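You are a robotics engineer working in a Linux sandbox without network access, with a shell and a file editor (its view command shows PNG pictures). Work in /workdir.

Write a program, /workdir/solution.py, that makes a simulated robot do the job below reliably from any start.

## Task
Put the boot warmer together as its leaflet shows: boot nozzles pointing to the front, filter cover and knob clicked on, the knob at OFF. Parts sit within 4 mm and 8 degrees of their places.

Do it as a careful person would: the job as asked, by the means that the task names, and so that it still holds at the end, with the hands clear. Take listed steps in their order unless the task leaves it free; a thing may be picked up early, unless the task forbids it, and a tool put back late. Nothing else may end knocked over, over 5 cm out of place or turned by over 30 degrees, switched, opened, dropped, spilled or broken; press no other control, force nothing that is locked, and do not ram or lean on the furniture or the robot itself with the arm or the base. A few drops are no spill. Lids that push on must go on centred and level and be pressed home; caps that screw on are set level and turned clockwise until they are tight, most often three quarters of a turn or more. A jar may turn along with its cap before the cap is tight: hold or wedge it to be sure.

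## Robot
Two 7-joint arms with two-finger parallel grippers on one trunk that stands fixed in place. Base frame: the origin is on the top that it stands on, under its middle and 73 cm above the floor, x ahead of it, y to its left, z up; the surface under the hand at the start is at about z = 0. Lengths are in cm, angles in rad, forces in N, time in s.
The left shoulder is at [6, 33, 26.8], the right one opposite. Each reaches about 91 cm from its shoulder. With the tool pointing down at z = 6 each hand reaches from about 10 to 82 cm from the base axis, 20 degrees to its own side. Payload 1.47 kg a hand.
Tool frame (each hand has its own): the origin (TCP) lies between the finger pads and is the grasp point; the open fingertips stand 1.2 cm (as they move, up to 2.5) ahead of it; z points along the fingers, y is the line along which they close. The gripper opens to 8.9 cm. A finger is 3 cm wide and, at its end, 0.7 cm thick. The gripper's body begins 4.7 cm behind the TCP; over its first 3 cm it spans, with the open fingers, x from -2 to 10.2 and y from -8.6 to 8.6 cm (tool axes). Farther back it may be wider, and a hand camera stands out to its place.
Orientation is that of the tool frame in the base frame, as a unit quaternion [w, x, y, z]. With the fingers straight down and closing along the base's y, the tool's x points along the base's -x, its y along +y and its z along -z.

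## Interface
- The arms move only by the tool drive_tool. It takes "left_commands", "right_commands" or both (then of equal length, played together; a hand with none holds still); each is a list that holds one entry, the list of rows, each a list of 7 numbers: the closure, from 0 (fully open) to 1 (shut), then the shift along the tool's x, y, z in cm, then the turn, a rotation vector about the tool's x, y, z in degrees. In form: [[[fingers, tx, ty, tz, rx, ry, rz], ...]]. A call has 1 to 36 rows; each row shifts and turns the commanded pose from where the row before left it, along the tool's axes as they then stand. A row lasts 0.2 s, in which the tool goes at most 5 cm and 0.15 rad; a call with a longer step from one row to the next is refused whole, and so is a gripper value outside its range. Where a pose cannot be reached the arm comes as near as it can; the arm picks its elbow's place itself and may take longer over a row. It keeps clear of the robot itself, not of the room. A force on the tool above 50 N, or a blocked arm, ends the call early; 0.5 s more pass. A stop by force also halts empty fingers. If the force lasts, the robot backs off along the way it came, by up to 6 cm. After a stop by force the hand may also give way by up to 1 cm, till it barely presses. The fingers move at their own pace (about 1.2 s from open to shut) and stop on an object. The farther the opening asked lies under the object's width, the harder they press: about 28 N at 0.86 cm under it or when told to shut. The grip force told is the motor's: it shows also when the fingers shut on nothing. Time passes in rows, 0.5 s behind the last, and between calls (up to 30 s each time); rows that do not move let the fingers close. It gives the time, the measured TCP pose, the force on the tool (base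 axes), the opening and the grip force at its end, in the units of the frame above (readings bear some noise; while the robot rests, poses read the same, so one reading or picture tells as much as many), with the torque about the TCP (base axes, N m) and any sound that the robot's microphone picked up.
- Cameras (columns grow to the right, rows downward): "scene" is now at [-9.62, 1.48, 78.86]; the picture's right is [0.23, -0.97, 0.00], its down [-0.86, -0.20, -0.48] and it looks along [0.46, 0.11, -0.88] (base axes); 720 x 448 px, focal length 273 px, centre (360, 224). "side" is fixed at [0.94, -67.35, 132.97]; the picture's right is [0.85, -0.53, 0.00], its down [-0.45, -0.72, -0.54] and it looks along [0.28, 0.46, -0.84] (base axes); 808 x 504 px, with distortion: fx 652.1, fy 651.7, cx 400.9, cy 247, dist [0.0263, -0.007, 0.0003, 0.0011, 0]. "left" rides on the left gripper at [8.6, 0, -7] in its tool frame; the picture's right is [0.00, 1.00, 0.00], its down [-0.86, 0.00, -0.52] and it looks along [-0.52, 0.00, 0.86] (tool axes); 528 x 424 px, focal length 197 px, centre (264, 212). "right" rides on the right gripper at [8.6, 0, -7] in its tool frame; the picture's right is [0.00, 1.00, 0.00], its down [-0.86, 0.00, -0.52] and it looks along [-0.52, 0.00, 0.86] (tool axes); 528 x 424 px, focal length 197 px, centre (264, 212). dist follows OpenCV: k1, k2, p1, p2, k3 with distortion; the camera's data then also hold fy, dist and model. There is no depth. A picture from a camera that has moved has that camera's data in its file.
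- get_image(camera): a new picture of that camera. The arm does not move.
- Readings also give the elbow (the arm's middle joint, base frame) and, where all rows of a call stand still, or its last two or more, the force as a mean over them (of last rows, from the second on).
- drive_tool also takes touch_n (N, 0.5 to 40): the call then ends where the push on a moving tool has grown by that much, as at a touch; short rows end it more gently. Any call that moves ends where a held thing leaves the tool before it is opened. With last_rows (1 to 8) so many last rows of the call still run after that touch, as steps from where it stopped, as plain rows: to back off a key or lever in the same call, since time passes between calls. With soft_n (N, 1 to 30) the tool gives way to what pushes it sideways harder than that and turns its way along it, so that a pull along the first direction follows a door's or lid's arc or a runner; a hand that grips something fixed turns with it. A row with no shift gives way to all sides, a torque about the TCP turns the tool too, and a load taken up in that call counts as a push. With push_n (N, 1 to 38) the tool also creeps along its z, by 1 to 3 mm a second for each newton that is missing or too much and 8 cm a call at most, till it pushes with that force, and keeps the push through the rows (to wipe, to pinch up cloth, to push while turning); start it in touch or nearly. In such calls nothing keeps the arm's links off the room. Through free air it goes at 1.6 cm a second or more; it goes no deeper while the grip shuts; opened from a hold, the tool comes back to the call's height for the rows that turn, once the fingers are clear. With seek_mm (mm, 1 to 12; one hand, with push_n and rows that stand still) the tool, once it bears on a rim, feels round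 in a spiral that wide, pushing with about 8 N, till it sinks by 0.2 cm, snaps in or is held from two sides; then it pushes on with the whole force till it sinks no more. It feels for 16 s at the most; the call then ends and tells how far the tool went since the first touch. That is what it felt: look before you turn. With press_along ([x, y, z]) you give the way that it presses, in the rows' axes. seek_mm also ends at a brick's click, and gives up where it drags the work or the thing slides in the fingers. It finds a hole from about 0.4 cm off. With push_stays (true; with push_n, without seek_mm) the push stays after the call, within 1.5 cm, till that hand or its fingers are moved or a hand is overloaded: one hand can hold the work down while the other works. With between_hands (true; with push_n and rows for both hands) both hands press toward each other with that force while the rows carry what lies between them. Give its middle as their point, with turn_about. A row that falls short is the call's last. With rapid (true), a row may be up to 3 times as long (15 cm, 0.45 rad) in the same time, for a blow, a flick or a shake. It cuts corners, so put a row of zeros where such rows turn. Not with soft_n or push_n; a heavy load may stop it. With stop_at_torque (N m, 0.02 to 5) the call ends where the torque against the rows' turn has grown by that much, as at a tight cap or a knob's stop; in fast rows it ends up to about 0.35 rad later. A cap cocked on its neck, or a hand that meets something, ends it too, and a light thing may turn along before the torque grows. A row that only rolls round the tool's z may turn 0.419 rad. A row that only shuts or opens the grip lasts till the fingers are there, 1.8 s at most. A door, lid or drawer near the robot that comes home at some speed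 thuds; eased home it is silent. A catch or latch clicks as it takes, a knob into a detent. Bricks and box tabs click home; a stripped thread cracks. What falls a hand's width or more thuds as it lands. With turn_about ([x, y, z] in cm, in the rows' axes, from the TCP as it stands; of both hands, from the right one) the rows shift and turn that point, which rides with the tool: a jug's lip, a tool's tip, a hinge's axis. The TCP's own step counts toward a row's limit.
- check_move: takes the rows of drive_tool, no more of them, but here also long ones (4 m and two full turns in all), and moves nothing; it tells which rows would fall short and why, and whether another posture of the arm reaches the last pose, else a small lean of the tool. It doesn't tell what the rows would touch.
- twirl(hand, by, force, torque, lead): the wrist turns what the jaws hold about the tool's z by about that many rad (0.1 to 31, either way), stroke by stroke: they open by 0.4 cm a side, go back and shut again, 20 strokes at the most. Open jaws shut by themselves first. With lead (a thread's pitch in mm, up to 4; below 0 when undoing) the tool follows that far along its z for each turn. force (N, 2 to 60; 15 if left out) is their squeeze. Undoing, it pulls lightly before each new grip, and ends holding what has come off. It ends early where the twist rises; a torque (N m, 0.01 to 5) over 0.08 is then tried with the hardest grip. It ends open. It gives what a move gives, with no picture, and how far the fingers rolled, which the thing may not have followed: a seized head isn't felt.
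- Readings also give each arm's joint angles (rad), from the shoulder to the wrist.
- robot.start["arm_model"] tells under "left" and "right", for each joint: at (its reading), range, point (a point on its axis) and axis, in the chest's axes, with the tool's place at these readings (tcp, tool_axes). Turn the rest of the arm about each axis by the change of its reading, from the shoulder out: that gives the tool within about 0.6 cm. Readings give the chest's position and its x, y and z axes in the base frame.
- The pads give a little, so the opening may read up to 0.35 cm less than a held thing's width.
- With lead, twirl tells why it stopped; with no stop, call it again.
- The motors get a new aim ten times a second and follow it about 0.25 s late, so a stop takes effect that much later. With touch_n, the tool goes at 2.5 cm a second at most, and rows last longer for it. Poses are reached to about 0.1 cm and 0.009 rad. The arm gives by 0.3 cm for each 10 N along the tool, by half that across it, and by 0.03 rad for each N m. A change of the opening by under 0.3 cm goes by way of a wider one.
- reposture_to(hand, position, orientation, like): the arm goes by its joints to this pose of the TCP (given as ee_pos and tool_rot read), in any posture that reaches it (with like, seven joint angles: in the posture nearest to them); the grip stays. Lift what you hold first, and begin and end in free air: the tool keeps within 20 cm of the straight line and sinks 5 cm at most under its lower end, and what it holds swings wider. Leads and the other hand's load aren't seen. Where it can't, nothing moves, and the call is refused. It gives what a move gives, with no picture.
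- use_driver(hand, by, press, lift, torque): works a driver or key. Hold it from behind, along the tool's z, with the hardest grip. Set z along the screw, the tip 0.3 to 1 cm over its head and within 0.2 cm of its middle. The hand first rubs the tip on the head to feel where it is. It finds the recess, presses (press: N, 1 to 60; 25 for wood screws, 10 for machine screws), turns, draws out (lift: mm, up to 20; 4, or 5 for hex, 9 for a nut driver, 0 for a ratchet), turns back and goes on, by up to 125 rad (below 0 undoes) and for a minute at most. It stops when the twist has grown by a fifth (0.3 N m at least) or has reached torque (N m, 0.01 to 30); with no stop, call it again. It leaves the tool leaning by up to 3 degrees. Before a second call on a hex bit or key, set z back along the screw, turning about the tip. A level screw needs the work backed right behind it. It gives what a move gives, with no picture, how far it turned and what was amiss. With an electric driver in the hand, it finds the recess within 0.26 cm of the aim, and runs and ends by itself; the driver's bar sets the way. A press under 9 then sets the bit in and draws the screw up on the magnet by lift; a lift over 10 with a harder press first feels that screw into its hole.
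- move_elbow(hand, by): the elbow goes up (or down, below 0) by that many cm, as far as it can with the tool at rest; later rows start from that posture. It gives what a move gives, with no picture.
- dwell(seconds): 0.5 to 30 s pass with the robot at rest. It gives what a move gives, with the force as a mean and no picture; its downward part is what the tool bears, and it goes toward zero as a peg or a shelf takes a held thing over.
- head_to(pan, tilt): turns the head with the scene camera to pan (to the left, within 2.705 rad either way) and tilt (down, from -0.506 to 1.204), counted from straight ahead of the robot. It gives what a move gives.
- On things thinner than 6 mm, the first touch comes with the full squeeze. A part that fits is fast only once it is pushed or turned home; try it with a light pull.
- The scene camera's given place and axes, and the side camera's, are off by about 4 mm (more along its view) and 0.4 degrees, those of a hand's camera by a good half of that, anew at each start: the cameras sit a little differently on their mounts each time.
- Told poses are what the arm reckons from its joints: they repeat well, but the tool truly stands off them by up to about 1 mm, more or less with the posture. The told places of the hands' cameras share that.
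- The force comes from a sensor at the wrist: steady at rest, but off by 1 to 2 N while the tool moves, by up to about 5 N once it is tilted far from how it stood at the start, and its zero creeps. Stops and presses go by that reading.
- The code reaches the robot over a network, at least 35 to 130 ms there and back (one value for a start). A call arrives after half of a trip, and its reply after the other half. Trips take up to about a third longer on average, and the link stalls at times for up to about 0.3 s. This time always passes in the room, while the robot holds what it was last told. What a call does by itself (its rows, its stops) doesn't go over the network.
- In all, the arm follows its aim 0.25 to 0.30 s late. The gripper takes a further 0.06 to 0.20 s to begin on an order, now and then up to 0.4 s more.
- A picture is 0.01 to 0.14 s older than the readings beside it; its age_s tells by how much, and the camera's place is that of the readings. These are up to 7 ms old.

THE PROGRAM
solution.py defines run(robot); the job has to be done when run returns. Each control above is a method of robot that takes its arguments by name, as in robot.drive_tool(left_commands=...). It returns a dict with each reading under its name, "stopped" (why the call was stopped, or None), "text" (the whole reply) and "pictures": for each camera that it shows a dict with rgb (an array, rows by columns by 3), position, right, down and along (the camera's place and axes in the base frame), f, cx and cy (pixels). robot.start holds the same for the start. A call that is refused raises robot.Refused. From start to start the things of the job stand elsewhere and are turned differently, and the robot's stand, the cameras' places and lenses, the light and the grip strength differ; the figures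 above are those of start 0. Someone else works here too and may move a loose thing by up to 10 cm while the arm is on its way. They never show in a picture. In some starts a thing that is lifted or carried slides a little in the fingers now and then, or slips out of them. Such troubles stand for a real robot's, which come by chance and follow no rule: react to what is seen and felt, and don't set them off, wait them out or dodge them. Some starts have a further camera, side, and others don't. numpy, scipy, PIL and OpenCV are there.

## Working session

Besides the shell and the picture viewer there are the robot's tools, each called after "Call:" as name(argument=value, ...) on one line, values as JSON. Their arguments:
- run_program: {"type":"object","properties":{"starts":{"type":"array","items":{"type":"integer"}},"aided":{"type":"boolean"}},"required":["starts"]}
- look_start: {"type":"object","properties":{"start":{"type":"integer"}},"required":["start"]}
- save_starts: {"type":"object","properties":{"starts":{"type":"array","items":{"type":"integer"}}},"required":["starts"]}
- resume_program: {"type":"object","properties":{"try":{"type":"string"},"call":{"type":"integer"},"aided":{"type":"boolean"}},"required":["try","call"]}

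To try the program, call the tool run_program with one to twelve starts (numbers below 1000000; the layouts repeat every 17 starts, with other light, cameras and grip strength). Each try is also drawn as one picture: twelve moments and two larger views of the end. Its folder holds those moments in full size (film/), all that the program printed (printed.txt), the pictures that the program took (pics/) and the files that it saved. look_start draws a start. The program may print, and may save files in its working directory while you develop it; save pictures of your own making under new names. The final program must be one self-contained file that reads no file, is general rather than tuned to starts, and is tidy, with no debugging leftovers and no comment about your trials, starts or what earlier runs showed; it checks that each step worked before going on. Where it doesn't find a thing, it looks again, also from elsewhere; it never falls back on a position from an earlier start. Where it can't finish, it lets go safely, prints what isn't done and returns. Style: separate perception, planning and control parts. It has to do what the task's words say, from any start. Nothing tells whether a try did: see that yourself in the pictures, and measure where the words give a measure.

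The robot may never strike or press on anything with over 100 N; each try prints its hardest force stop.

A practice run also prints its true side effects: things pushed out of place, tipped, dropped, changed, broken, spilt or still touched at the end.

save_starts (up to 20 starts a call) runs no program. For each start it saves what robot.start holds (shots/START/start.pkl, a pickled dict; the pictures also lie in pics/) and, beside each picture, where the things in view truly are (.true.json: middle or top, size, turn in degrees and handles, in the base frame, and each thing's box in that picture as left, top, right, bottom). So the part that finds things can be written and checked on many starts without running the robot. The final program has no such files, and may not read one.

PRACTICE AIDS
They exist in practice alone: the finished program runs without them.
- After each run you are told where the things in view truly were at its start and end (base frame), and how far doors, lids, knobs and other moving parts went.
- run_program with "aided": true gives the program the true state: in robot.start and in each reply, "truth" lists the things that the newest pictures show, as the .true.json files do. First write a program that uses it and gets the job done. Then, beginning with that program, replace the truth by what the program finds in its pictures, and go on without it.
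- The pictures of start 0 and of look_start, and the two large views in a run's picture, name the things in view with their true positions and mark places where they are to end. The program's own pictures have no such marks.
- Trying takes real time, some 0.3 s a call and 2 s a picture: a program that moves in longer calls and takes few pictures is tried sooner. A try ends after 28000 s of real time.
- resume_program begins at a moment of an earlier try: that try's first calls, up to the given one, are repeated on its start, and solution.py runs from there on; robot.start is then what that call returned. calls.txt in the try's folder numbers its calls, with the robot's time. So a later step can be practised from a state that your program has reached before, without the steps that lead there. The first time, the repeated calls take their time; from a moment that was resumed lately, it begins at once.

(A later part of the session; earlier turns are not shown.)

Call:
run_program(starts=[17,18,20,23,25,26,28,29,32,19,21,24], aided=true)

```text
start 17: the program ran to its end; ended at 956 s after 389 calls; force stops 0; side effects: none; picture: runs/012_start17/film.png
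truly, at the start (base frame, cm): boot tube middle [35.2, 55.4, 2.1], turned 162.0 degrees; boot tube middle [46.5, -18.3, 6.6], turned 61.0 degrees; boot tube middle [52.1, 31.8, 6.6], turned -54.0 degrees; boot tube middle [46.8, -32.4, 6.6], turned -164.0 degrees; boot nozzle middle [38.0, 41.0, 4.7], turned -90.0 degrees; glove tube middle [34.1, 28.6, 6.0], turned 112.0 degrees; glove paddle middle [32.8, 21.3, 6.0], turned -61.0 degrees; boot nozzle middle [38.0, -37.0, 4.7], turned -90.0 degrees; glove tube middle [57.8, -22.5, 4.8], turned 78.0 degrees; glove paddle middle [64.7, -36.8, 1.3], turned -103.0 degrees; air filter middle [27.4, 36.5, 3.7], turned -90.0 degrees; drip trough middle [22.5, -26.5, 2.4], turned -34.0 degrees; filter cover middle [27.4, 25.0, 2.3], turned -90.0 degrees; timer knob middle [26.7, -39.2, 2.2], turned -65.0 degrees; boot warmer base middle [34.4, 2.0, 5.3], turned -90.0 degrees; boot warmer board middle [37.9, 2.0, 1.4], turned -90.0 degrees
truly, at the end (base frame, cm): boot tube middle [16.7, 46.6, 2.6], turned -84.0 degrees; boot tube middle [41.0, -3.1, 11.4], turned 91.0 degrees; boot tube middle [41.0, 7.3, 11.4], turned -90.0 degrees; boot tube middle [41.0, 7.3, 20.0], turned -90.0 degrees; boot nozzle middle [38.0, 41.0, 4.7], turned -90.0 degrees; glove tube middle [34.1, 28.6, 6.0], turned 112.0 degrees; glove paddle middle [52.1, -50.1, 4.8], turned -180.0 degrees; boot nozzle middle [38.0, -37.0, 4.7], turned -90.0 degrees; glove tube middle [57.8, -22.5, 4.8], turned 78.0 degrees; glove paddle middle [64.7, -36.8, 1.3], turned -103.0 degrees; air filter middle [33.9, 6.2, 7.3], turned -90.0 degrees; drip trough middle [27.5, 2.0, 8.4], turned -90.0 degrees; filter cover middle [33.9, 6.2, 9.3], turned -90.0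 degrees; timer knob middle [33.9, -3.2, 9.2], turned -90.0 degrees; ball holder middle [10.9, -68.0, 1.3], turned -90.0 degrees; dryer ball middle [28.2, -61.1, 2.6], turned -176.0 degrees
Setback: the left hand didn't get through: out of reach.
Setback: the left hand didn't get through: out of reach.
Setback: the left hand didn't get through: out of reach.
Setback: the boot tube isn't as it was.
Setback: the boot tube isn't as it was.
Setback: the boot tube isn't as it was.
Setback: the boot tube isn't as it was.
Setback: the boot tube isn't as it was.
Setback: the boot tube isn't as it was.
Setback: the boot tube isn't as it was.
Setback: the boot tube isn't as it was.
Setback: the boot tube isn't as it was.
Setback: the right upper boot tube doesn't go in.
Stopped because the right upper boot tube fails again and again. Not done: right upper boot tube, left boot nozzle, right boot nozzle, left glove tube, right glove tube, left glove paddle, right glove paddle.
[112 views, 1491s, cpu 165s]

start 18: the program ran to its end; ended at 785 s after 369 calls; force stops 0; side effects: none; picture: runs/012_start18/film.png
truly, at the start (base frame, cm): boot tube middle [49.5, -5.6, 6.6], turned -174.0 degrees; boot tube middle [36.3, -61.4, 2.1], turned -2.0 degrees; boot tube middle [48.5, 13.2, 6.6], turned -26.0 degrees; boot tube middle [48.8, -29.5, 6.6], turned 31.0 degrees; boot nozzle middle [38.0, 31.0, 4.7], turned -90.0 degrees; glove tube middle [36.1, 10.9, 6.0], turned -157.0 degrees; glove paddle middle [29.3, 37.5, 4.8], turned 32.0 degrees; boot nozzle middle [38.0, -47.0, 4.7], turned -90.0 degrees; glove tube middle [18.8, -27.7, 4.8], turned -50.0 degrees; glove paddle middle [49.9, -18.8, 6.0], turned 61.0 degrees; air filter middle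 [27.4, 26.5, 3.7], turned -90.0 degrees; drip trough middle [21.6, -38.5, 2.4], turned -148.0 degrees; filter cover middle [28.9, 15.1, 2.3], turned -113.0 degrees; timer knob middle [27.8, -51.0, 2.2], turned 120.0 degrees; boot warmer base middle [34.4, -8.0, 5.3], turned -90.0 degrees; boot warmer board middle [37.9, -8.0, 1.4], turned -90.0 degrees
truly, at the end (base frame, cm): boot tube middle [41.0, -2.8, 11.4], turned 179.0 degrees; boot tube middle [41.0, -13.2, 20.0], turned -180.0 degrees; boot tube middle [41.0, -13.2, 11.4], turned -90.0 degrees; boot tube middle [41.0, -2.8, 20.0], turned 90.0 degrees; boot nozzle middle [39.1, -13.3, 26.7], turned -89.0 degrees; glove tube middle [35.4, 4.2, 10.8], turned -90.0 degrees; glove paddle middle [35.3, 4.2, 18.2], turned 90.0 degrees; boot nozzle middle [39.1, -2.8, 26.7], turned -89.0 degrees; glove tube middle [35.4, -20.2, 10.8], turned 180.0 degrees; glove paddle middle [35.3, -20.2, 18.2], turned 90.0 degrees; air filter middle [33.9, -3.8, 7.3], turned -90.0 degrees; drip trough middle [27.5, -8.0, 8.4], turned -90.0 degrees; filter cover middle [33.9, -3.8, 9.3], turned -90.0 degrees; timer knob middle [33.9, -13.2, 9.2], turned -94.0 degrees; dryer ball middle [28.2, -71.1, 2.6], turned -176.0 degrees; ball holder middle [10.9, -78.0, 1.3], turned -90.0 degrees
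The boot warmer is put together.
[97 views, 1269s, cpu 116s]

start 20: the program ran to its end; ended at 1309 s after 534 calls; force stops 0; side effects: none; picture: runs/012_start20/film.png
truly, at the start (base frame, cm): boot tube middle [45.9, 38.2, 6.6], turned -15.0 degrees; boot tube middle [34.4, -20.0, 6.6], turned -79.0 degrees; boot tube middle [62.6, 47.7, 2.1], turned 106.0 degrees; boot tube middle [27.2, -35.9, 5.4], turned 152.0 degrees; boot nozzle middle [38.0, 51.0, 4.7], turned -90.0 degrees; glove tube middle [15.2, 25.5, 1.5], turned -95.0 degrees; glove paddle middle [18.7, 36.5, 4.8], turned 77.0 degrees; boot nozzle middle [38.0, -27.0, 4.7], turned -90.0 degrees; glove tube middle [51.7, -2.9, 6.0], turned 82.0 degrees; glove paddle middle [60.5, -22.9, 1.3], turned -98.0 degrees; air filter middle [27.4, 46.5, 3.7], turned -90.0 degrees; drip trough middle [19.4, -3.8, 1.9], turned -84.0 degrees; filter cover middle [27.4, 35.0, 2.3], turned -90.0 degrees; timer knob middle [25.8, -27.9, 2.2], turned 112.0 degrees; dryer ball middle [36.0, -55.2, 2.6], turned -35.0 degrees; dryer ball middle [28.2, -51.1, 2.6], turned -176.0 degrees
truly, at the end (base frame, cm): boot tube middle [41.0, 17.2, 11.4], turned 0.0 degrees; boot tube middle [41.0, 6.8, 11.4], turned -91.0 degrees; boot tube middle [41.0, 6.7, 20.0], turned 179.0 degrees; boot tube middle [41.0, 17.2, 20.0], turned -180.0 degrees; boot nozzle middle [39.1, 17.3, 26.7], turned -90.0 degrees; glove tube middle [35.4, -0.2, 10.8], turned 90.0 degrees; glove paddle middle [35.4, 24.2, 18.2], turned 91.0 degrees; boot nozzle middle [39.0, 6.7, 26.7], turned -91.0 degrees; glove tube middle [35.4, 24.2, 10.8], turned -89.0 degrees; glove paddle middle [35.4, -0.3, 18.2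], turned 91.0 degrees; air filter middle [33.9, 16.2, 7.3], turned -90.0 degrees; drip trough middle [27.5, 11.9, 8.4], turned -90.0 degrees; filter cover middle [33.9, 16.2, 9.3], turned -90.0 degrees; timer knob middle [33.9, 6.8, 9.2], turned -90.0 degrees; ball holder middle [10.9, -58.0, 1.3], turned -90.0 degrees; dryer ball middle [28.7, -59.7, 2.6], turned 137.0 degrees
Setback: the right hand didn't get through: stopped in row 1 (right hand): the held thing left the tool; the commanded pose is now the measured one.
Setback: the left hand didn't get through: stopped in row 16 (left hand): the held thing left the tool; the commanded pose is now the measured one.
Setback: the right hand didn't get through: stopped in row 29 (right hand): the held thing left the tool; the commanded pose is now the measured one.
The boot warmer is put together.
[143 views, 1929s, cpu 255s]

start 23: the program ran to its end; ended at 785 s after 355 calls; force stops 0; side effects: none; picture: runs/012_start23/film.png
truly, at the start (base frame, cm): boot tube middle [46.3, 31.5, 6.6], turned -126.0 degrees; boot tube middle [49.1, -28.7, 6.6], turned 13.0 degrees; boot tube middle [11.0, 20.7, 2.1], turned -168.0 degrees; boot tube middle [49.5, -36.0, 6.6], turned -149.0 degrees; boot nozzle middle [38.0, 41.0, 4.7], turned -90.0 degrees; glove tube middle [21.5, 33.0, 6.0], turned -116.0 degrees; glove paddle middle [26.0, 52.3, 1.3], turned -3.0 degrees; boot nozzle middle [38.0, -37.0, 4.7], turned -90.0 degrees; glove tube middle [57.4, -33.7, 4.8], turned 119.0 degrees; glove paddle middle [26.3, -19.5, 6.0], turned -124.0 degrees; air filter middle [27.4, 36.5, 3.7], turned -90.0 degrees; drip trough middle [17.1, -18.6, 1.2], turned 90.0 degrees; filter cover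 middle [27.4, 25.0, 2.3], turned -90.0 degrees; timer knob middle [26.7, -39.2, 2.2], turned -65.0 degrees; boot warmer base middle [34.4, 2.0, 5.3], turned -90.0 degrees; boot warmer board middle [37.9, 2.0, 1.4], turned -90.0 degrees
truly, at the end (base frame, cm): boot tube middle [45.1, 9.1, 11.4], turned -178.0 degrees; boot tube middle [45.1, 9.1, 20.0], turned 92.0 degrees; boot tube middle [11.0, 20.7, 2.1], turned -168.0 degrees; boot tube middle [45.4, -1.3, 11.4], turned -88.0 degrees; boot nozzle middle [38.0, 41.0, 4.7], turned -90.0 degrees; glove tube middle [21.5, 33.0, 6.0], turned -116.0 degrees; glove paddle middle [26.0, 52.3, 1.3], turned -3.0 degrees; boot nozzle middle [38.1, -37.0, 4.7], turned -90.0 degrees; glove tube middle [57.4, -33.7, 4.8], turned 119.0 degrees; glove paddle middle [26.4, -19.5, 6.0], turned -124.0 degrees; air filter middle [38.0, 7.8, 7.3], turned -88.0 degrees; drip trough middle [31.9, 3.4, 8.4], turned 92.0 degrees; filter cover middle [38.0, 7.8, 9.3], turned -88.0 degrees; timer knob middle [38.3, -1.6, 9.2], turned -88.0 degrees; ball holder middle [10.9, -68.0, 1.3], turned -90.0 degrees; dryer ball middle [28.2, -61.1, 2.6], turned -176.0 degrees
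Setback: the boot tube isn't as it was.
Setback: the fingers met something by the boot tube.
Setback: the fingers met something by the boot tube.
Setback: the fingers met something by the boot tube.
Setback: the fingers met something by the boot tube.
Setback: the boot tube isn't as it was.
Setback: the fingers met something by the boot tube.
Setback: the fingers met something by the boot tube.
Setback: the boot tube isn't as it was.
Setback: the fingers met something by the boot tube.
Setback: the boot tube isn't as it was.
Stopped because the right upper boot tube fails again and again. Not done: right upper boot tube, left boot nozzle, right boot nozzle, left glove tube, right glove tube, left glove paddle, right glove paddle.
[106 views, 1189s, cpu 141s]

start 25: the program ran to its end; ended at 752 s after 296 calls; force stops 0; side effects: none; picture: runs/012_start25/film.png
truly, at the start (base frame, cm): boot tube middle [50.6, 15.1, 6.6], turned -79.0 degrees; boot tube middle [46.0, -31.5, 6.6], turned 38.0 degrees; boot tube middle [34.4, 16.6, 6.6], turned 0.0 degrees; boot tube middle [50.6, -6.6, 6.6], turned -14.0 degrees; boot nozzle middle [38.0, 36.0, 4.7], turned -90.0 degrees; glove tube middle [35.3, 26.7, 6.0], turned 14.0 degrees; glove paddle middle [32.9, 44.4, 4.8], turned -65.0 degrees; boot nozzle middle [38.0, -42.0, 4.7], turned -90.0 degrees; glove tube middle [48.5, -12.7, 6.0], turned -95.0 degrees; glove paddle middle [59.4, -35.0, 1.3], turned 68.0 degrees; air filter middle [26.9, 33.0, 3.7], turned 83.0 degrees; drip trough middle [23.4, -29.4, 2.4], turned 33.0 degrees; filter cover middle [27.4, 20.0, 2.3], turned -90.0 degrees; timer knob middle [26.7, -44.2, 2.2], turned -65.0 degrees; boot warmer base middle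 [34.4, -3.0, 5.3], turned -90.0 degrees; boot warmer board middle [37.9, -3.0, 1.4], turned -90.0 degrees
truly, at the end (base frame, cm): boot tube middle [50.6, 15.1, 6.6], turned -79.0 degrees; boot tube middle [46.0, -31.5, 6.6], turned 38.0 degrees; boot tube middle [34.4, 16.6, 6.6], turned 0.0 degrees; boot tube middle [50.6, -6.6, 6.6], turned -14.0 degrees; boot nozzle middle [38.0, 36.0, 4.7], turned -90.0 degrees; glove tube middle [35.3, 26.7, 6.0], turned 14.0 degrees; glove paddle middle [32.9, 44.4, 4.8], turned -65.0 degrees; boot nozzle middle [38.0, -42.0, 4.7], turned -90.0 degrees; glove tube middle [48.5, -12.7, 6.0], turned -95.0 degrees; glove paddle middle [59.4, -35.0, 1.3], turned 68.0 degrees; air filter middle [33.9, 1.2, 7.3], turned 90.0 degrees; drip trough middle [23.4, -29.4, 2.4], turned 33.0 degrees; filter cover middle [33.9, 1.2, 9.3], turned -90.0 degrees; timer knob middle [33.9, -8.2, 9.2], turned -91.0 degrees; dryer ball middle [28.2, -66.1, 2.6], turned -176.0 degrees; ball holder middle [10.9, -73.0, 1.3], turned -90.0 degrees
Setback: the drip trough isn't as it was.
Setback: the left hand didn't get through: out of reach.
Setback: the left hand didn't get through: out of reach.
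Setback: the left hand didn't get through: out of reach.
Setback: the left hand didn't get through: out of reach.
Setback: the left hand didn't get through: out of reach.
Setback: the left hand didn't get through: out of reach.
Setback: the left hand didn't get through: out of reach.
Setback: the left hand didn't get through: out of reach.
Setback: the left hand didn't get through: out of reach.
Setback: the left hand didn't get through: out of reach.
Setback: the left hand didn't get through: out of reach.
Setback: the left hand didn't get through: out of reach.
Stopped because the drip trough fails again and again. Not done: drip trough, left lower boot tube, right lower boot tube, left upper boot tube, right upper boot tube, left boot nozzle, right boot nozzle, left glove tube, right glove tube, left glove paddle, right glove paddle.
[69 views, 1067s, cpu 104s]

start 26: the program ran to its end; ended at 708 s after 277 calls; force stops 0; side effects: none; picture: runs/012_start26/film.png
truly, at the start (base frame, cm): boot tube middle [56.3, 39.5, 5.4], turned -92.0 degrees; boot tube middle [58.1, -15.2, 5.4], turned -162.0 degrees; boot tube middle [50.2, 14.6, 6.6], turned -3.0 degrees; boot tube middle [11.6, -24.2, 2.1], turned -93.0 degrees; boot nozzle middle [38.0, 51.0, 4.7], turned -90.0 degrees; glove tube middle [33.5, 43.1, 6.0], turned -179.0 degrees; glove paddle middle [36.1, 58.5, 4.8], turned 21.0 degrees; boot nozzle middle [38.0, -27.0, 4.7], turned -90.0 degrees; glove tube middle [33.7, -15.5, 6.0], turned 167.0 degrees; glove paddle middle [49.8, -6.7, 6.0], turned -178.0 degrees; air filter middle [27.4, 46.5, 3.7], turned -90.0 degrees; drip trough middle [16.6, -12.0, 2.0], turned 144.0 degrees; filter cover middle [27.4, 35.0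, 2.3], turned -90.0 degrees; timer knob middle [26.7, -29.2, 2.2], turned -65.0 degrees; dryer ball middle [36.0, -55.2, 2.6], turned -35.0 degrees; dryer ball middle [28.2, -51.1, 2.6], turned -176.0 degrees
truly, at the end (base frame, cm): boot tube middle [41.0, 6.8, 11.4], turned -91.0 degrees; boot tube middle [41.0, 17.2, 20.0], turned -90.0 degrees; boot tube middle [41.0, 17.2, 11.4], turned 0.0 degrees; boot tube middle [14.0, -14.0, 2.1], turned -136.0 degrees; boot nozzle middle [38.0, 51.0, 4.7], turned -90.0 degrees; glove tube middle [33.5, 43.1, 6.0], turned -179.0 degrees; glove paddle middle [36.1, 58.5, 4.8], turned 21.0 degrees; boot nozzle middle [38.0, -27.0, 4.7], turned -90.0 degrees; glove tube middle [33.7, -15.5, 6.0], turned 167.0 degrees; glove paddle middle [49.8, -6.7, 6.0], turned -178.0 degrees; air filter middle [33.9, 16.2, 7.3], turned -90.0 degrees; drip trough middle [27.6, 12.0, 8.4], turned 90.0 degrees; filter cover middle [33.9, 16.2, 9.3], turned -90.0 degrees; timer knob middle [33.9, 6.8, 9.2], turned -92.0 degrees; ball holder middle [10.9, -58.0, 1.3], turned -90.0 degrees; dryer ball middle [28.7, -59.7, 2.6], turned 137.0 degrees
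Setback: the fingers met something by the boot tube.
Setback: the fingers met something by the boot tube.
Setback: the left hand finds no way.
Setback: the left hand finds no way.
Setback: the left hand finds no way.
Setback: the left hand finds no way.
Setback: the left hand finds no way.
Setback: the left hand finds no way.
Setback: the left hand finds no way.
Stopped because the right upper boot tube fails again and again. Not done: right upper boot tube, left boot nozzle, right boot nozzle, left glove tube, right glove tube, left glove paddle, right glove paddle.
[74 views, 1241s, cpu 235s]

start 28: the program ran to its end; ended at 749 s after 328 calls; force stops 0; side effects: none; picture: runs/012_start28/film.png
truly, at the start (base frame, cm): boot tube middle [44.0, 22.3, 6.6], turned -91.0 degrees; boot tube middle [25.3, -24.3, 6.6], turned -163.0 degrees; boot tube middle [53.2, 37.1, 6.6], turned -26.0 degrees; boot tube middle [32.1, -45.3, 5.4], turned 4.0 degrees; boot nozzle middle [38.0, 41.0, 4.7], turned -90.0 degrees; glove tube middle [35.2, 23.8, 6.0], turned -15.0 degrees; glove paddle middle [30.1, 54.5, 1.3], turned -23.0 degrees; boot nozzle middle [38.0, -37.0, 4.7], turned -90.0 degrees; glove tube middle [17.3, -4.2, 4.8], turned -117.0 degrees; glove paddle middle [33.2, -21.3, 6.0], turned -100.0 degrees; air filter middle [27.4, 36.5, 3.7], turned -90.0 degrees; drip trough middle [19.0, -41.1, 2.1], turned -124.0 degrees; filter cover middle [27.4, 25.0, 2.3], turned -90.0 degrees; timer knob middle [29.6, -40.2, 2.2], turned 172.0 degrees; boot warmer base middle [34.4, 2.0, 5.3], turned -90.0 degrees; boot warmer board middle [37.9, 2.0, 1.4], turned -90.0 degrees
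truly, at the end (base frame, cm): boot tube middle [41.0, 7.2, 11.4], turned -90.0 degrees; boot tube middle [25.3, -24.3, 6.6], turned -163.0 degrees; boot tube middle [41.0, -3.2, 11.4], turned -90.0 degrees; boot tube middle [32.3, -45.4, 5.4], turned 4.0 degrees; boot nozzle middle [38.0, 41.0, 4.7], turned -90.0 degrees; glove tube middle [35.2, 23.8, 6.0], turned -15.0 degrees; glove paddle middle [30.1, 54.5, 1.3], turned -23.0 degrees; boot nozzle middle [38.0, -37.0, 4.7], turned -90.0 degrees; glove tube middle [17.3, -4.2, 4.8], turned -117.0 degrees; glove paddle middle [33.2, -21.3, 6.0], turned -100.0 degrees; air filter middle [33.9, 6.3, 7.3], turned -90.0 degrees; drip trough middle [27.6, 2.0, 8.4], turned 90.0 degrees; filter cover middle [33.9, 6.2, 9.3], turned -90.0 degrees; timer knob middle [33.9, -3.2, 9.2], turned -90.0 degrees; ball holder middle [10.9, -68.0, 1.3], turned -90.0 degrees; dryer ball middle [28.2, -61.1, 2.6], turned -176.0 degrees
Setback: the fingers met something by the timer knob.
Setback: the left hand didn't get through: out of reach.
Setback: the left hand didn't get through: out of reach.
Setback: the left hand didn't get through: out of reach.
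Setback: the left hand didn't get through: out of reach.
Setback: the left hand didn't get through: out of reach.
Setback: the left hand didn't get through: out of reach.
Setback: the left hand didn't get through: out of reach.
Setback: the left hand didn't get through: out of reach.
Setback: the left hand didn't get through: out of reach.
Setback: the left hand didn't get through: out of reach.
Setback: the left hand didn't get through: out of reach.
Setback: the left hand didn't get through: out of reach.
Stopped because the left upper boot tube fails again and again. Not done: left upper boot tube, right upper boot tube, left boot nozzle, right boot nozzle, left glove tube, right glove tube, left glove paddle, right glove paddle.
[87 views, 1214s, cpu 164s]

start 29: the program ran to its end; ended at 808 s after 369 calls; force stops 0; side effects: none; picture: runs/012_start29/film.png
truly, at the start (base frame, cm): boot tube middle [49.5, 20.8, 6.6], turned 31.0 degrees; boot tube middle [47.2, -61.7, 6.6], turned 170.0 degrees; boot tube middle [10.6, -6.2, 2.1], turned 112.0 degrees; boot tube middle [50.5, -29.7, 6.6], turned 97.0 degrees; boot nozzle middle [38.0, 21.0, 4.7], turned -90.0 degrees; glove tube middle [22.0, 21.0, 6.0], turned 170.0 degrees; glove paddle middle [34.3, 6.0, 6.0], turned -168.0 degrees; boot nozzle middle [38.0, -57.0, 4.7], turned -90.0 degrees; glove tube middle [33.3, -37.0, 6.0], turned -67.0 degrees; glove paddle middle [16.8, -27.8, 4.8], turned -89.0 degrees; air filter middle [27.4, 16.5, 3.7], turned -90.0 degrees; drip trough middle [17.6, -50.9, 2.1], turned 15.0 degrees; filter cover middle [27.4, 5.0, 2.3], turned -90.0 degrees; timer knob middle [26.7, -59.2, 2.2], turned -65.0 degrees; boot warmer base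 middle [34.4, -18.0, 5.3], turned -90.0 degrees; boot warmer board middle [37.9, -18.0, 1.4], turned -90.0 degrees
truly, at the end (base frame, cm): boot tube middle [41.0, -12.8, 20.0], turned -1.0 degrees; boot tube middle [41.0, -23.2, 11.4], turned -180.0 degrees; boot tube middle [41.0, -23.2, 20.0], turned 1.0 degrees; boot tube middle [41.0, -12.8, 11.4], turned 90.0 degrees; boot nozzle middle [39.1, -12.8, 26.7], turned -91.0 degrees; glove tube middle [35.4, -30.2, 10.8], turned 90.0 degrees; glove paddle middle [35.4, -5.7, 18.2], turned -90.0 degrees; boot nozzle middle [39.1, -23.3, 26.7], turned -89.0 degrees; glove tube middle [35.4, -5.7, 10.8], turned 0.0 degrees; glove paddle middle [35.4, -30.2, 18.2], turned 90.0 degrees; drip trough middle [27.6, -18.0, 8.4], turned 90.0 degrees; filter cover middle [33.9, -13.8, 9.3], turned -90.0 degrees; timer knob middle [33.9, -23.2, 9.2], turned -89.0 degrees
The boot warmer is put together.
[94 views, 1338s, cpu 151s]

start 32: the program ran to its end; ended at 927 s after 420 calls; force stops 1, the hardest at 50 N; side effects: bd head0 is still touched; picture: runs/012_start32/film.png
truly, at the start (base frame, cm): boot tube middle [34.9, 39.7, 5.4], turned 5.0 degrees; boot tube middle [18.4, -43.7, 5.4], turned 121.0 degrees; boot tube middle [49.5, -6.8, 6.6], turned 83.0 degrees; boot tube middle [35.1, -55.5, 5.4], turned -169.0 degrees; boot nozzle middle [38.0, 31.0, 4.7], turned -90.0 degrees; glove tube middle [17.2, 19.9, 4.8], turned -154.0 degrees; glove paddle middle [63.6, 16.1, 1.3], turned 102.0 degrees; boot nozzle middle [38.0, -47.0, 4.7], turned -90.0 degrees; glove tube middle [16.4, -26.9, 1.5], turned 124.0 degrees; glove paddle middle [47.2, -38.4, 6.0], turned -81.0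 degrees; air filter middle [27.4, 26.5, 3.7], turned -90.0 degrees; drip trough middle [26.7, -35.3, 2.4], turned -90.0 degrees; filter cover middle [27.4, 15.0, 2.3], turned -90.0 degrees; timer knob middle [29.5, -49.3, 2.2], turned 151.0 degrees; boot warmer base middle [34.4, -8.0, 5.3], turned -90.0 degrees; boot warmer board middle [37.9, -8.0, 1.4], turned -90.0 degrees
truly, at the end (base frame, cm): boot tube middle [43.2, -15.4, 10.3], turned -88.0 degrees; boot tube middle [42.9, -21.0, 20.3], turned 162.0 degrees; boot tube middle [45.5, -10.2, 11.4], turned 73.0 degrees; boot tube middle [42.4, -20.3, 11.6], turned -108.0 degrees; boot nozzle middle [41.6, -21.3, 27.2], turned -108.0 degrees; glove tube middle [17.2, 19.9, 4.8], turned -154.0 degrees; glove paddle middle [63.6, 16.1, 1.3], turned 102.0 degrees; boot nozzle middle [53.8, -0.3, 5.8], turned 36.0 degrees; glove tube middle [16.4, -26.9, 1.5], turned 124.0 degrees; glove paddle middle [47.6, -41.9, 5.8], turned -81.0 degrees; air filter middle [38.5, -9.0, 7.3], turned -108.0 degrees; drip trough middle [31.2, -11.0, 8.4], turned -108.0 degrees; filter cover middle [38.4, -9.0, 9.3], turned -108.0 degrees; timer knob middle [35.5, -17.9, 9.2], turned -110.0 degrees; boot warmer base middle [37.6, -13.1, 5.3], turned -108.0 degrees; boot warmer board middle [38.0, -9.1, 1.4], turned -90.0 degrees
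Setback: the right hand didn't get through: out of reach.
Setback: the right hand didn't get through: out of reach.
Setback: the right hand didn't get through: out of reach.
Setback: the right hand didn't get through: out of reach.
Setback: the right hand didn't get through: out of reach.
Setback: the right hand didn't get through: out of reach.
Setback: the right hand didn't get through: out of reach.
Setback: the right hand didn't get through: out of reach.
Setback: the right hand didn't get through: out of reach.
Setback: the right hand didn't get through: out of reach.
Setback: the right hand didn't get through: out of reach.
Setback: the right hand didn't get through: out of reach.
Stopped because the left glove tube fails again and again. Not done: left glove tube, right glove tube, left glove paddle, right glove paddle.
[95 views, 1364s, cpu 140s]

start 19: the program ran to its end; ended at 2705 s after 1139 calls; force stops 0; side effects: none; picture: runs/012_start19/film.png
truly, at the start (base frame, cm): boot tube middle [57.8, 34.2, 5.4], turned -13.0 degrees; boot tube middle [19.0, -9.0, 5.4], turned -152.0 degrees; boot tube middle [48.6, 23.7, 6.6], turned -70.0 degrees; boot tube middle [38.3, -45.6, 5.4], turned -18.0 degrees; boot nozzle middle [38.0, 41.0, 4.7], turned -90.0 degrees; glove tube middle [50.6, 14.6, 6.0], turned 91.0 degrees; glove paddle middle [17.2, 25.7, 4.8], turned 117.0 degrees; boot nozzle middle [38.0, -37.0, 4.7], turned -90.0 degrees; glove tube middle [19.5, -23.9, 4.8], turned 98.0 degrees; glove paddle middle [44.4, -17.9, 6.0], turned -48.0 degrees; air filter middle [27.4, 36.5, 3.7], turned -90.0 degrees; drip trough middle [26.7, -25.3, 2.4], turned -90.0 degrees; filter cover middle [27.6, 23.4, 2.3],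 turned -141.0 degrees; timer knob middle [26.7, -39.2, 2.2], turned -65.0 degrees; boot warmer base middle [34.4, 2.0, 5.3], turned -90.0 degrees; boot warmer board middle [37.9, 2.0, 1.4], turned -90.0 degrees
truly, at the end (base frame, cm): boot tube middle [61.9, 36.5, 5.4], turned 37.0 degrees; boot tube middle [14.1, 11.2, 5.4], turned -152.0 degrees; boot tube middle [60.0, 50.2, 5.4], turned -71.0 degrees; boot tube middle [41.0, 7.2, 11.4], turned 90.0 degrees; boot nozzle middle [38.0, 41.0, 4.7], turned -90.0 degrees; glove tube middle [50.6, 14.6, 6.0], turned 91.0 degrees; glove paddle middle [17.2, 25.7, 4.8], turned 117.0 degrees; boot nozzle middle [38.0, -37.0, 4.7], turned -90.0 degrees; glove tube middle [19.5, -23.9, 4.8], turned 98.0 degrees; glove paddle middle [44.4, -17.9, 6.0], turned -48.0 degrees; air filter middle [33.9, 6.2, 7.3], turned -89.0 degrees; drip trough middle [27.6, 1.9, 8.4], turned -90.0 degrees; filter cover middle [33.9, 6.2, 9.3], turned -90.0 degrees; timer knob middle [33.9, -3.2, 9.2], turned -92.0 degrees; ball holder middle [10.9, -68.0, 1.3], turned -90.0 degrees; dryer ball middle [28.2, -61.1, 2.6], turned -176.0 degrees
Setback: the boot nozzle isn't as it was.
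Setback: the air filter isn't as it was.
Setback: the air filter isn't as it was.
Setback: the boot nozzle isn't as it was.
Setback: the air filter isn't as it was.
Setback: the boot nozzle isn't as it was.
Setback: the air filter isn't as it was.
Setback: the glove tube isn't as it was.
Setback: the glove tube isn't as it was.
Setback: the boot tube isn't as it was.
Setback: the boot tube isn't as it was.
Setback: the boot tube isn't as it was.
Setback: the glove tube isn't as it was.
Setback: the glove tube isn't as it was.
Setback: the glove tube isn't as it was.
Setback: the boot nozzle isn't as it was.
Setback: the left hand didn't get through: out of reach.
Setback: the glove tube isn't as it was.
Setback: the base isn't where it was.
Setback: the base isn't where it was.
Setback: the base isn't where it was.
Setback: the left lower boot tube doesn't go in.
Setback: the base isn't where it was.
Setback: the base isn't where it was.
Setback: the base isn't where it was.
Setback: the base isn't where it was.
Setback: the base isn't where it was.
Setback: the base isn't where it was.
Setback: the base isn't where it was.
Setback: the base isn't where it was.
Setback: the base isn't where it was.
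Setback: the base isn't where it was.
Setback: the base isn't where it was.
Setback: the base isn't where it was.
Stopped because the right lower boot tube fails again and again. Not done: right lower boot tube, left upper boot tube, right upper boot tube, left boot nozzle, right boot nozzle, left glove tube, right glove tube, left glove paddle, right glove paddle.
[389 views, 4809s, cpu 703s]

start 21: the program ran to its end; ended at 662 s after 276 calls; force stops 0; side effects: none; picture: runs/012_start21/film.png
truly, at the start (base frame, cm): boot tube middle [35.2, 30.1, 6.6], turned -61.0 degrees; boot tube middle [48.1, -14.6, 6.6], turned -81.0 degrees; boot tube middle [48.9, 14.3, 6.6], turned 131.0 degrees; boot tube middle [31.6, -23.5, 6.6], turned -23.0 degrees; boot nozzle middle [38.0, 41.0, 4.7], turned -90.0 degrees; glove tube middle [21.9, 39.9, 6.0], turned -123.0 degrees; glove paddle middle [18.1, 16.7, 4.8], turned -54.0 degrees; boot nozzle middle [38.0, -37.0, 4.7], turned -90.0 degrees; glove tube middle [46.7, -33.4, 6.0], turned -117.0 degrees; glove paddle middle [53.2, -25.4, 6.0], turned -120.0 degrees; air filter middle [27.4, 36.5, 3.7], turned -90.0 degrees; drip trough middle [18.0, -23.1, 2.1], turned 163.0 degrees; filter cover middle [27.5, 20.5, 2.3], turned -178.0 degrees; timer knob middle [29.6, -39.4, 2.2], turned -117.0 degrees; boot warmer base middle [34.4, 2.0, 5.3], turned -90.0 degrees; boot warmer board middle [37.9, 2.0, 1.4], turned -90.0 degrees
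truly, at the end (base frame, cm): boot tube middle [35.2, 30.1, 6.6], turned -61.0 degrees; boot tube middle [48.1, -14.6, 6.6], turned -81.0 degrees; boot tube middle [48.9, 14.3, 6.6], turned 131.0 degrees; boot tube middle [31.6, -23.5, 6.6], turned -23.0 degrees; boot nozzle middle [38.0, 41.0, 4.7], turned -90.0 degrees; glove tube middle [21.9, 39.9, 6.0], turned -123.0 degrees; glove paddle middle [18.1, 16.7, 4.8], turned -54.0 degrees; boot nozzle middle [38.0, -37.0, 4.7], turned -90.0 degrees; glove tube middle [46.7, -33.4, 6.0], turned -117.0 degrees; glove paddle middle [53.2, -25.4, 6.0], turned -120.0 degrees; air filter middle [34.0, 6.2, 7.3], turned -90.0 degrees; drip trough middle [18.0, -23.1, 2.1], turned 163.0 degrees; filter cover middle [33.9, 6.2, 9.3], turned 90.0 degrees; timer knob middle [33.9, -3.2, 9.2], turned -90.0 degrees; ball holder middle [10.9, -68.0, 1.3], turned -90.0 degrees; dryer ball middle [28.2, -61.1, 2.6], turned -176.0 degrees
Setback: the left hand didn't get through: out of reach.
Setback: the left hand didn't get through: out of reach.
Setback: the left hand didn't get through: out of reach.
Setback: the left hand didn't get through: out of reach.
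Setback: the left hand didn't get through: out of reach.
Setback: the left hand didn't get through: out of reach.
Setback: the left hand didn't get through: out of reach.
Setback: the left hand didn't get through: out of reach.
Setback: the left hand didn't get through: out of reach.
Setback: the left hand didn't get through: out of reach.
Setback: the left hand didn't get through: out of reach.
Stopped because the drip trough fails again and again. Not done: drip trough, left lower boot tube, right lower boot tube, left upper boot tube, right upper boot tube, left boot nozzle, right boot nozzle, left glove tube, right glove tube, left glove paddle, right glove paddle.
[65 views, 1031s, cpu 132s]

start 24: the program ran to its end; ended at 891 s after 382 calls; force stops 0; side effects: none; picture: runs/012_start24/film.png
truly, at the start (base frame, cm): boot tube middle [47.6, 38.6, 6.6], turned 141.0 degrees; boot tube middle [44.3, -27.8, 6.6], turned -53.0 degrees; boot tube middle [49.8, 16.2, 6.6], turned -114.0 degrees; boot tube middle [52.0, -27.0, 6.6], turned -5.0 degrees; boot nozzle middle [38.0, 41.0, 4.7], turned -90.0 degrees; glove tube middle [57.4, 38.2, 4.8], turned -106.0 degrees; glove paddle middle [48.5, 7.7, 6.0], turned 171.0 degrees; boot nozzle middle [38.0, -37.0, 4.7], turned -90.0 degrees; glove tube middle [26.0, -47.0, 4.8], turned -44.0 degrees; glove paddle middle [52.8, -37.1, 6.0], turned 147.0 degrees; air filter middle [27.4, 36.5, 3.7], turned -90.0 degrees; drip trough middle [22.3, -25.0, 2.4], turned -55.0 degrees; filter cover middle [29.2, 24.5, 2.3], turned -123.0 degrees; timer knob middle [28.9, -41.2, 2.2], turned -94.0 degrees; boot warmer base middle [34.4, 2.0, 5.3], turned -90.0 degrees; boot warmer board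 middle [37.9, 2.0, 1.4], turned -90.0 degrees
truly, at the end (base frame, cm): boot tube middle [47.6, 38.6, 6.6], turned 141.0 degrees; boot tube middle [44.3, -27.8, 6.6], turned -53.0 degrees; boot tube middle [49.8, 16.2, 6.6], turned -114.0 degrees; boot tube middle [52.0, -27.0, 6.6], turned -5.0 degrees; boot nozzle middle [38.0, 41.0, 4.7], turned -90.0 degrees; glove tube middle [57.4, 38.2, 4.8], turned -106.0 degrees; glove paddle middle [48.5, 7.7, 6.0], turned 171.0 degrees; boot nozzle middle [38.0, -37.0, 4.7], turned -90.0 degrees; glove tube middle [26.0, -47.0, 4.8], turned -44.0 degrees; glove paddle middle [52.8, -37.1, 6.0], turned 147.0 degrees; air filter middle [33.3, 6.1, 7.3], turned -88.0 degrees; drip trough middle [22.3, -25.0, 2.4], turned -55.0 degrees; filter cover middle [33.2, 6.2, 9.3], turned -88.0 degrees; timer knob middle [33.5, -3.2, 9.2], turned -90.0 degrees; ball holder middle [10.9, -68.0, 1.3], turned -90.0 degrees; dryer ball middle [28.2, -61.1, 2.6], turned -176.0 degrees
Setback: the air filter isn't in its place.
Setback: the air filter isn't as it was.
Setback: the air filter isn't as it was.
Setback: the air filter isn't as it was.
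Setback: the air filter isn't as it was.
Setback: the air filter isn't as it was.
Setback: the air filter isn't as it was.
Setback: the left hand didn't get through: out of reach.
Setback: the left hand didn't get through: out of reach.
Setback: the left hand didn't get through: out of reach.
Setback: the left hand didn't get through: out of reach.
Setback: the left hand didn't get through: out of reach.
Setback: the left hand didn't get through: out of reach.
Setback: the left hand didn't get through: out of reach.
Setback: the left hand didn't get through: out of reach.
Setback: the left hand didn't get through: out of reach.
Setback: the left hand didn't get through: out of reach.
Setback: the left hand didn't get through: out of reach.
Setback: the left hand didn't get through: out of reach.
Stopped because the drip trough fails again and again. Not done: drip trough, left lower boot tube, right lower boot tube, left upper boot tube, right upper boot tube, left boot nozzle, right boot nozzle, left glove tube, right glove tube, left glove paddle, right glove paddle.
[104 views, 1285s, cpu 139s]
```

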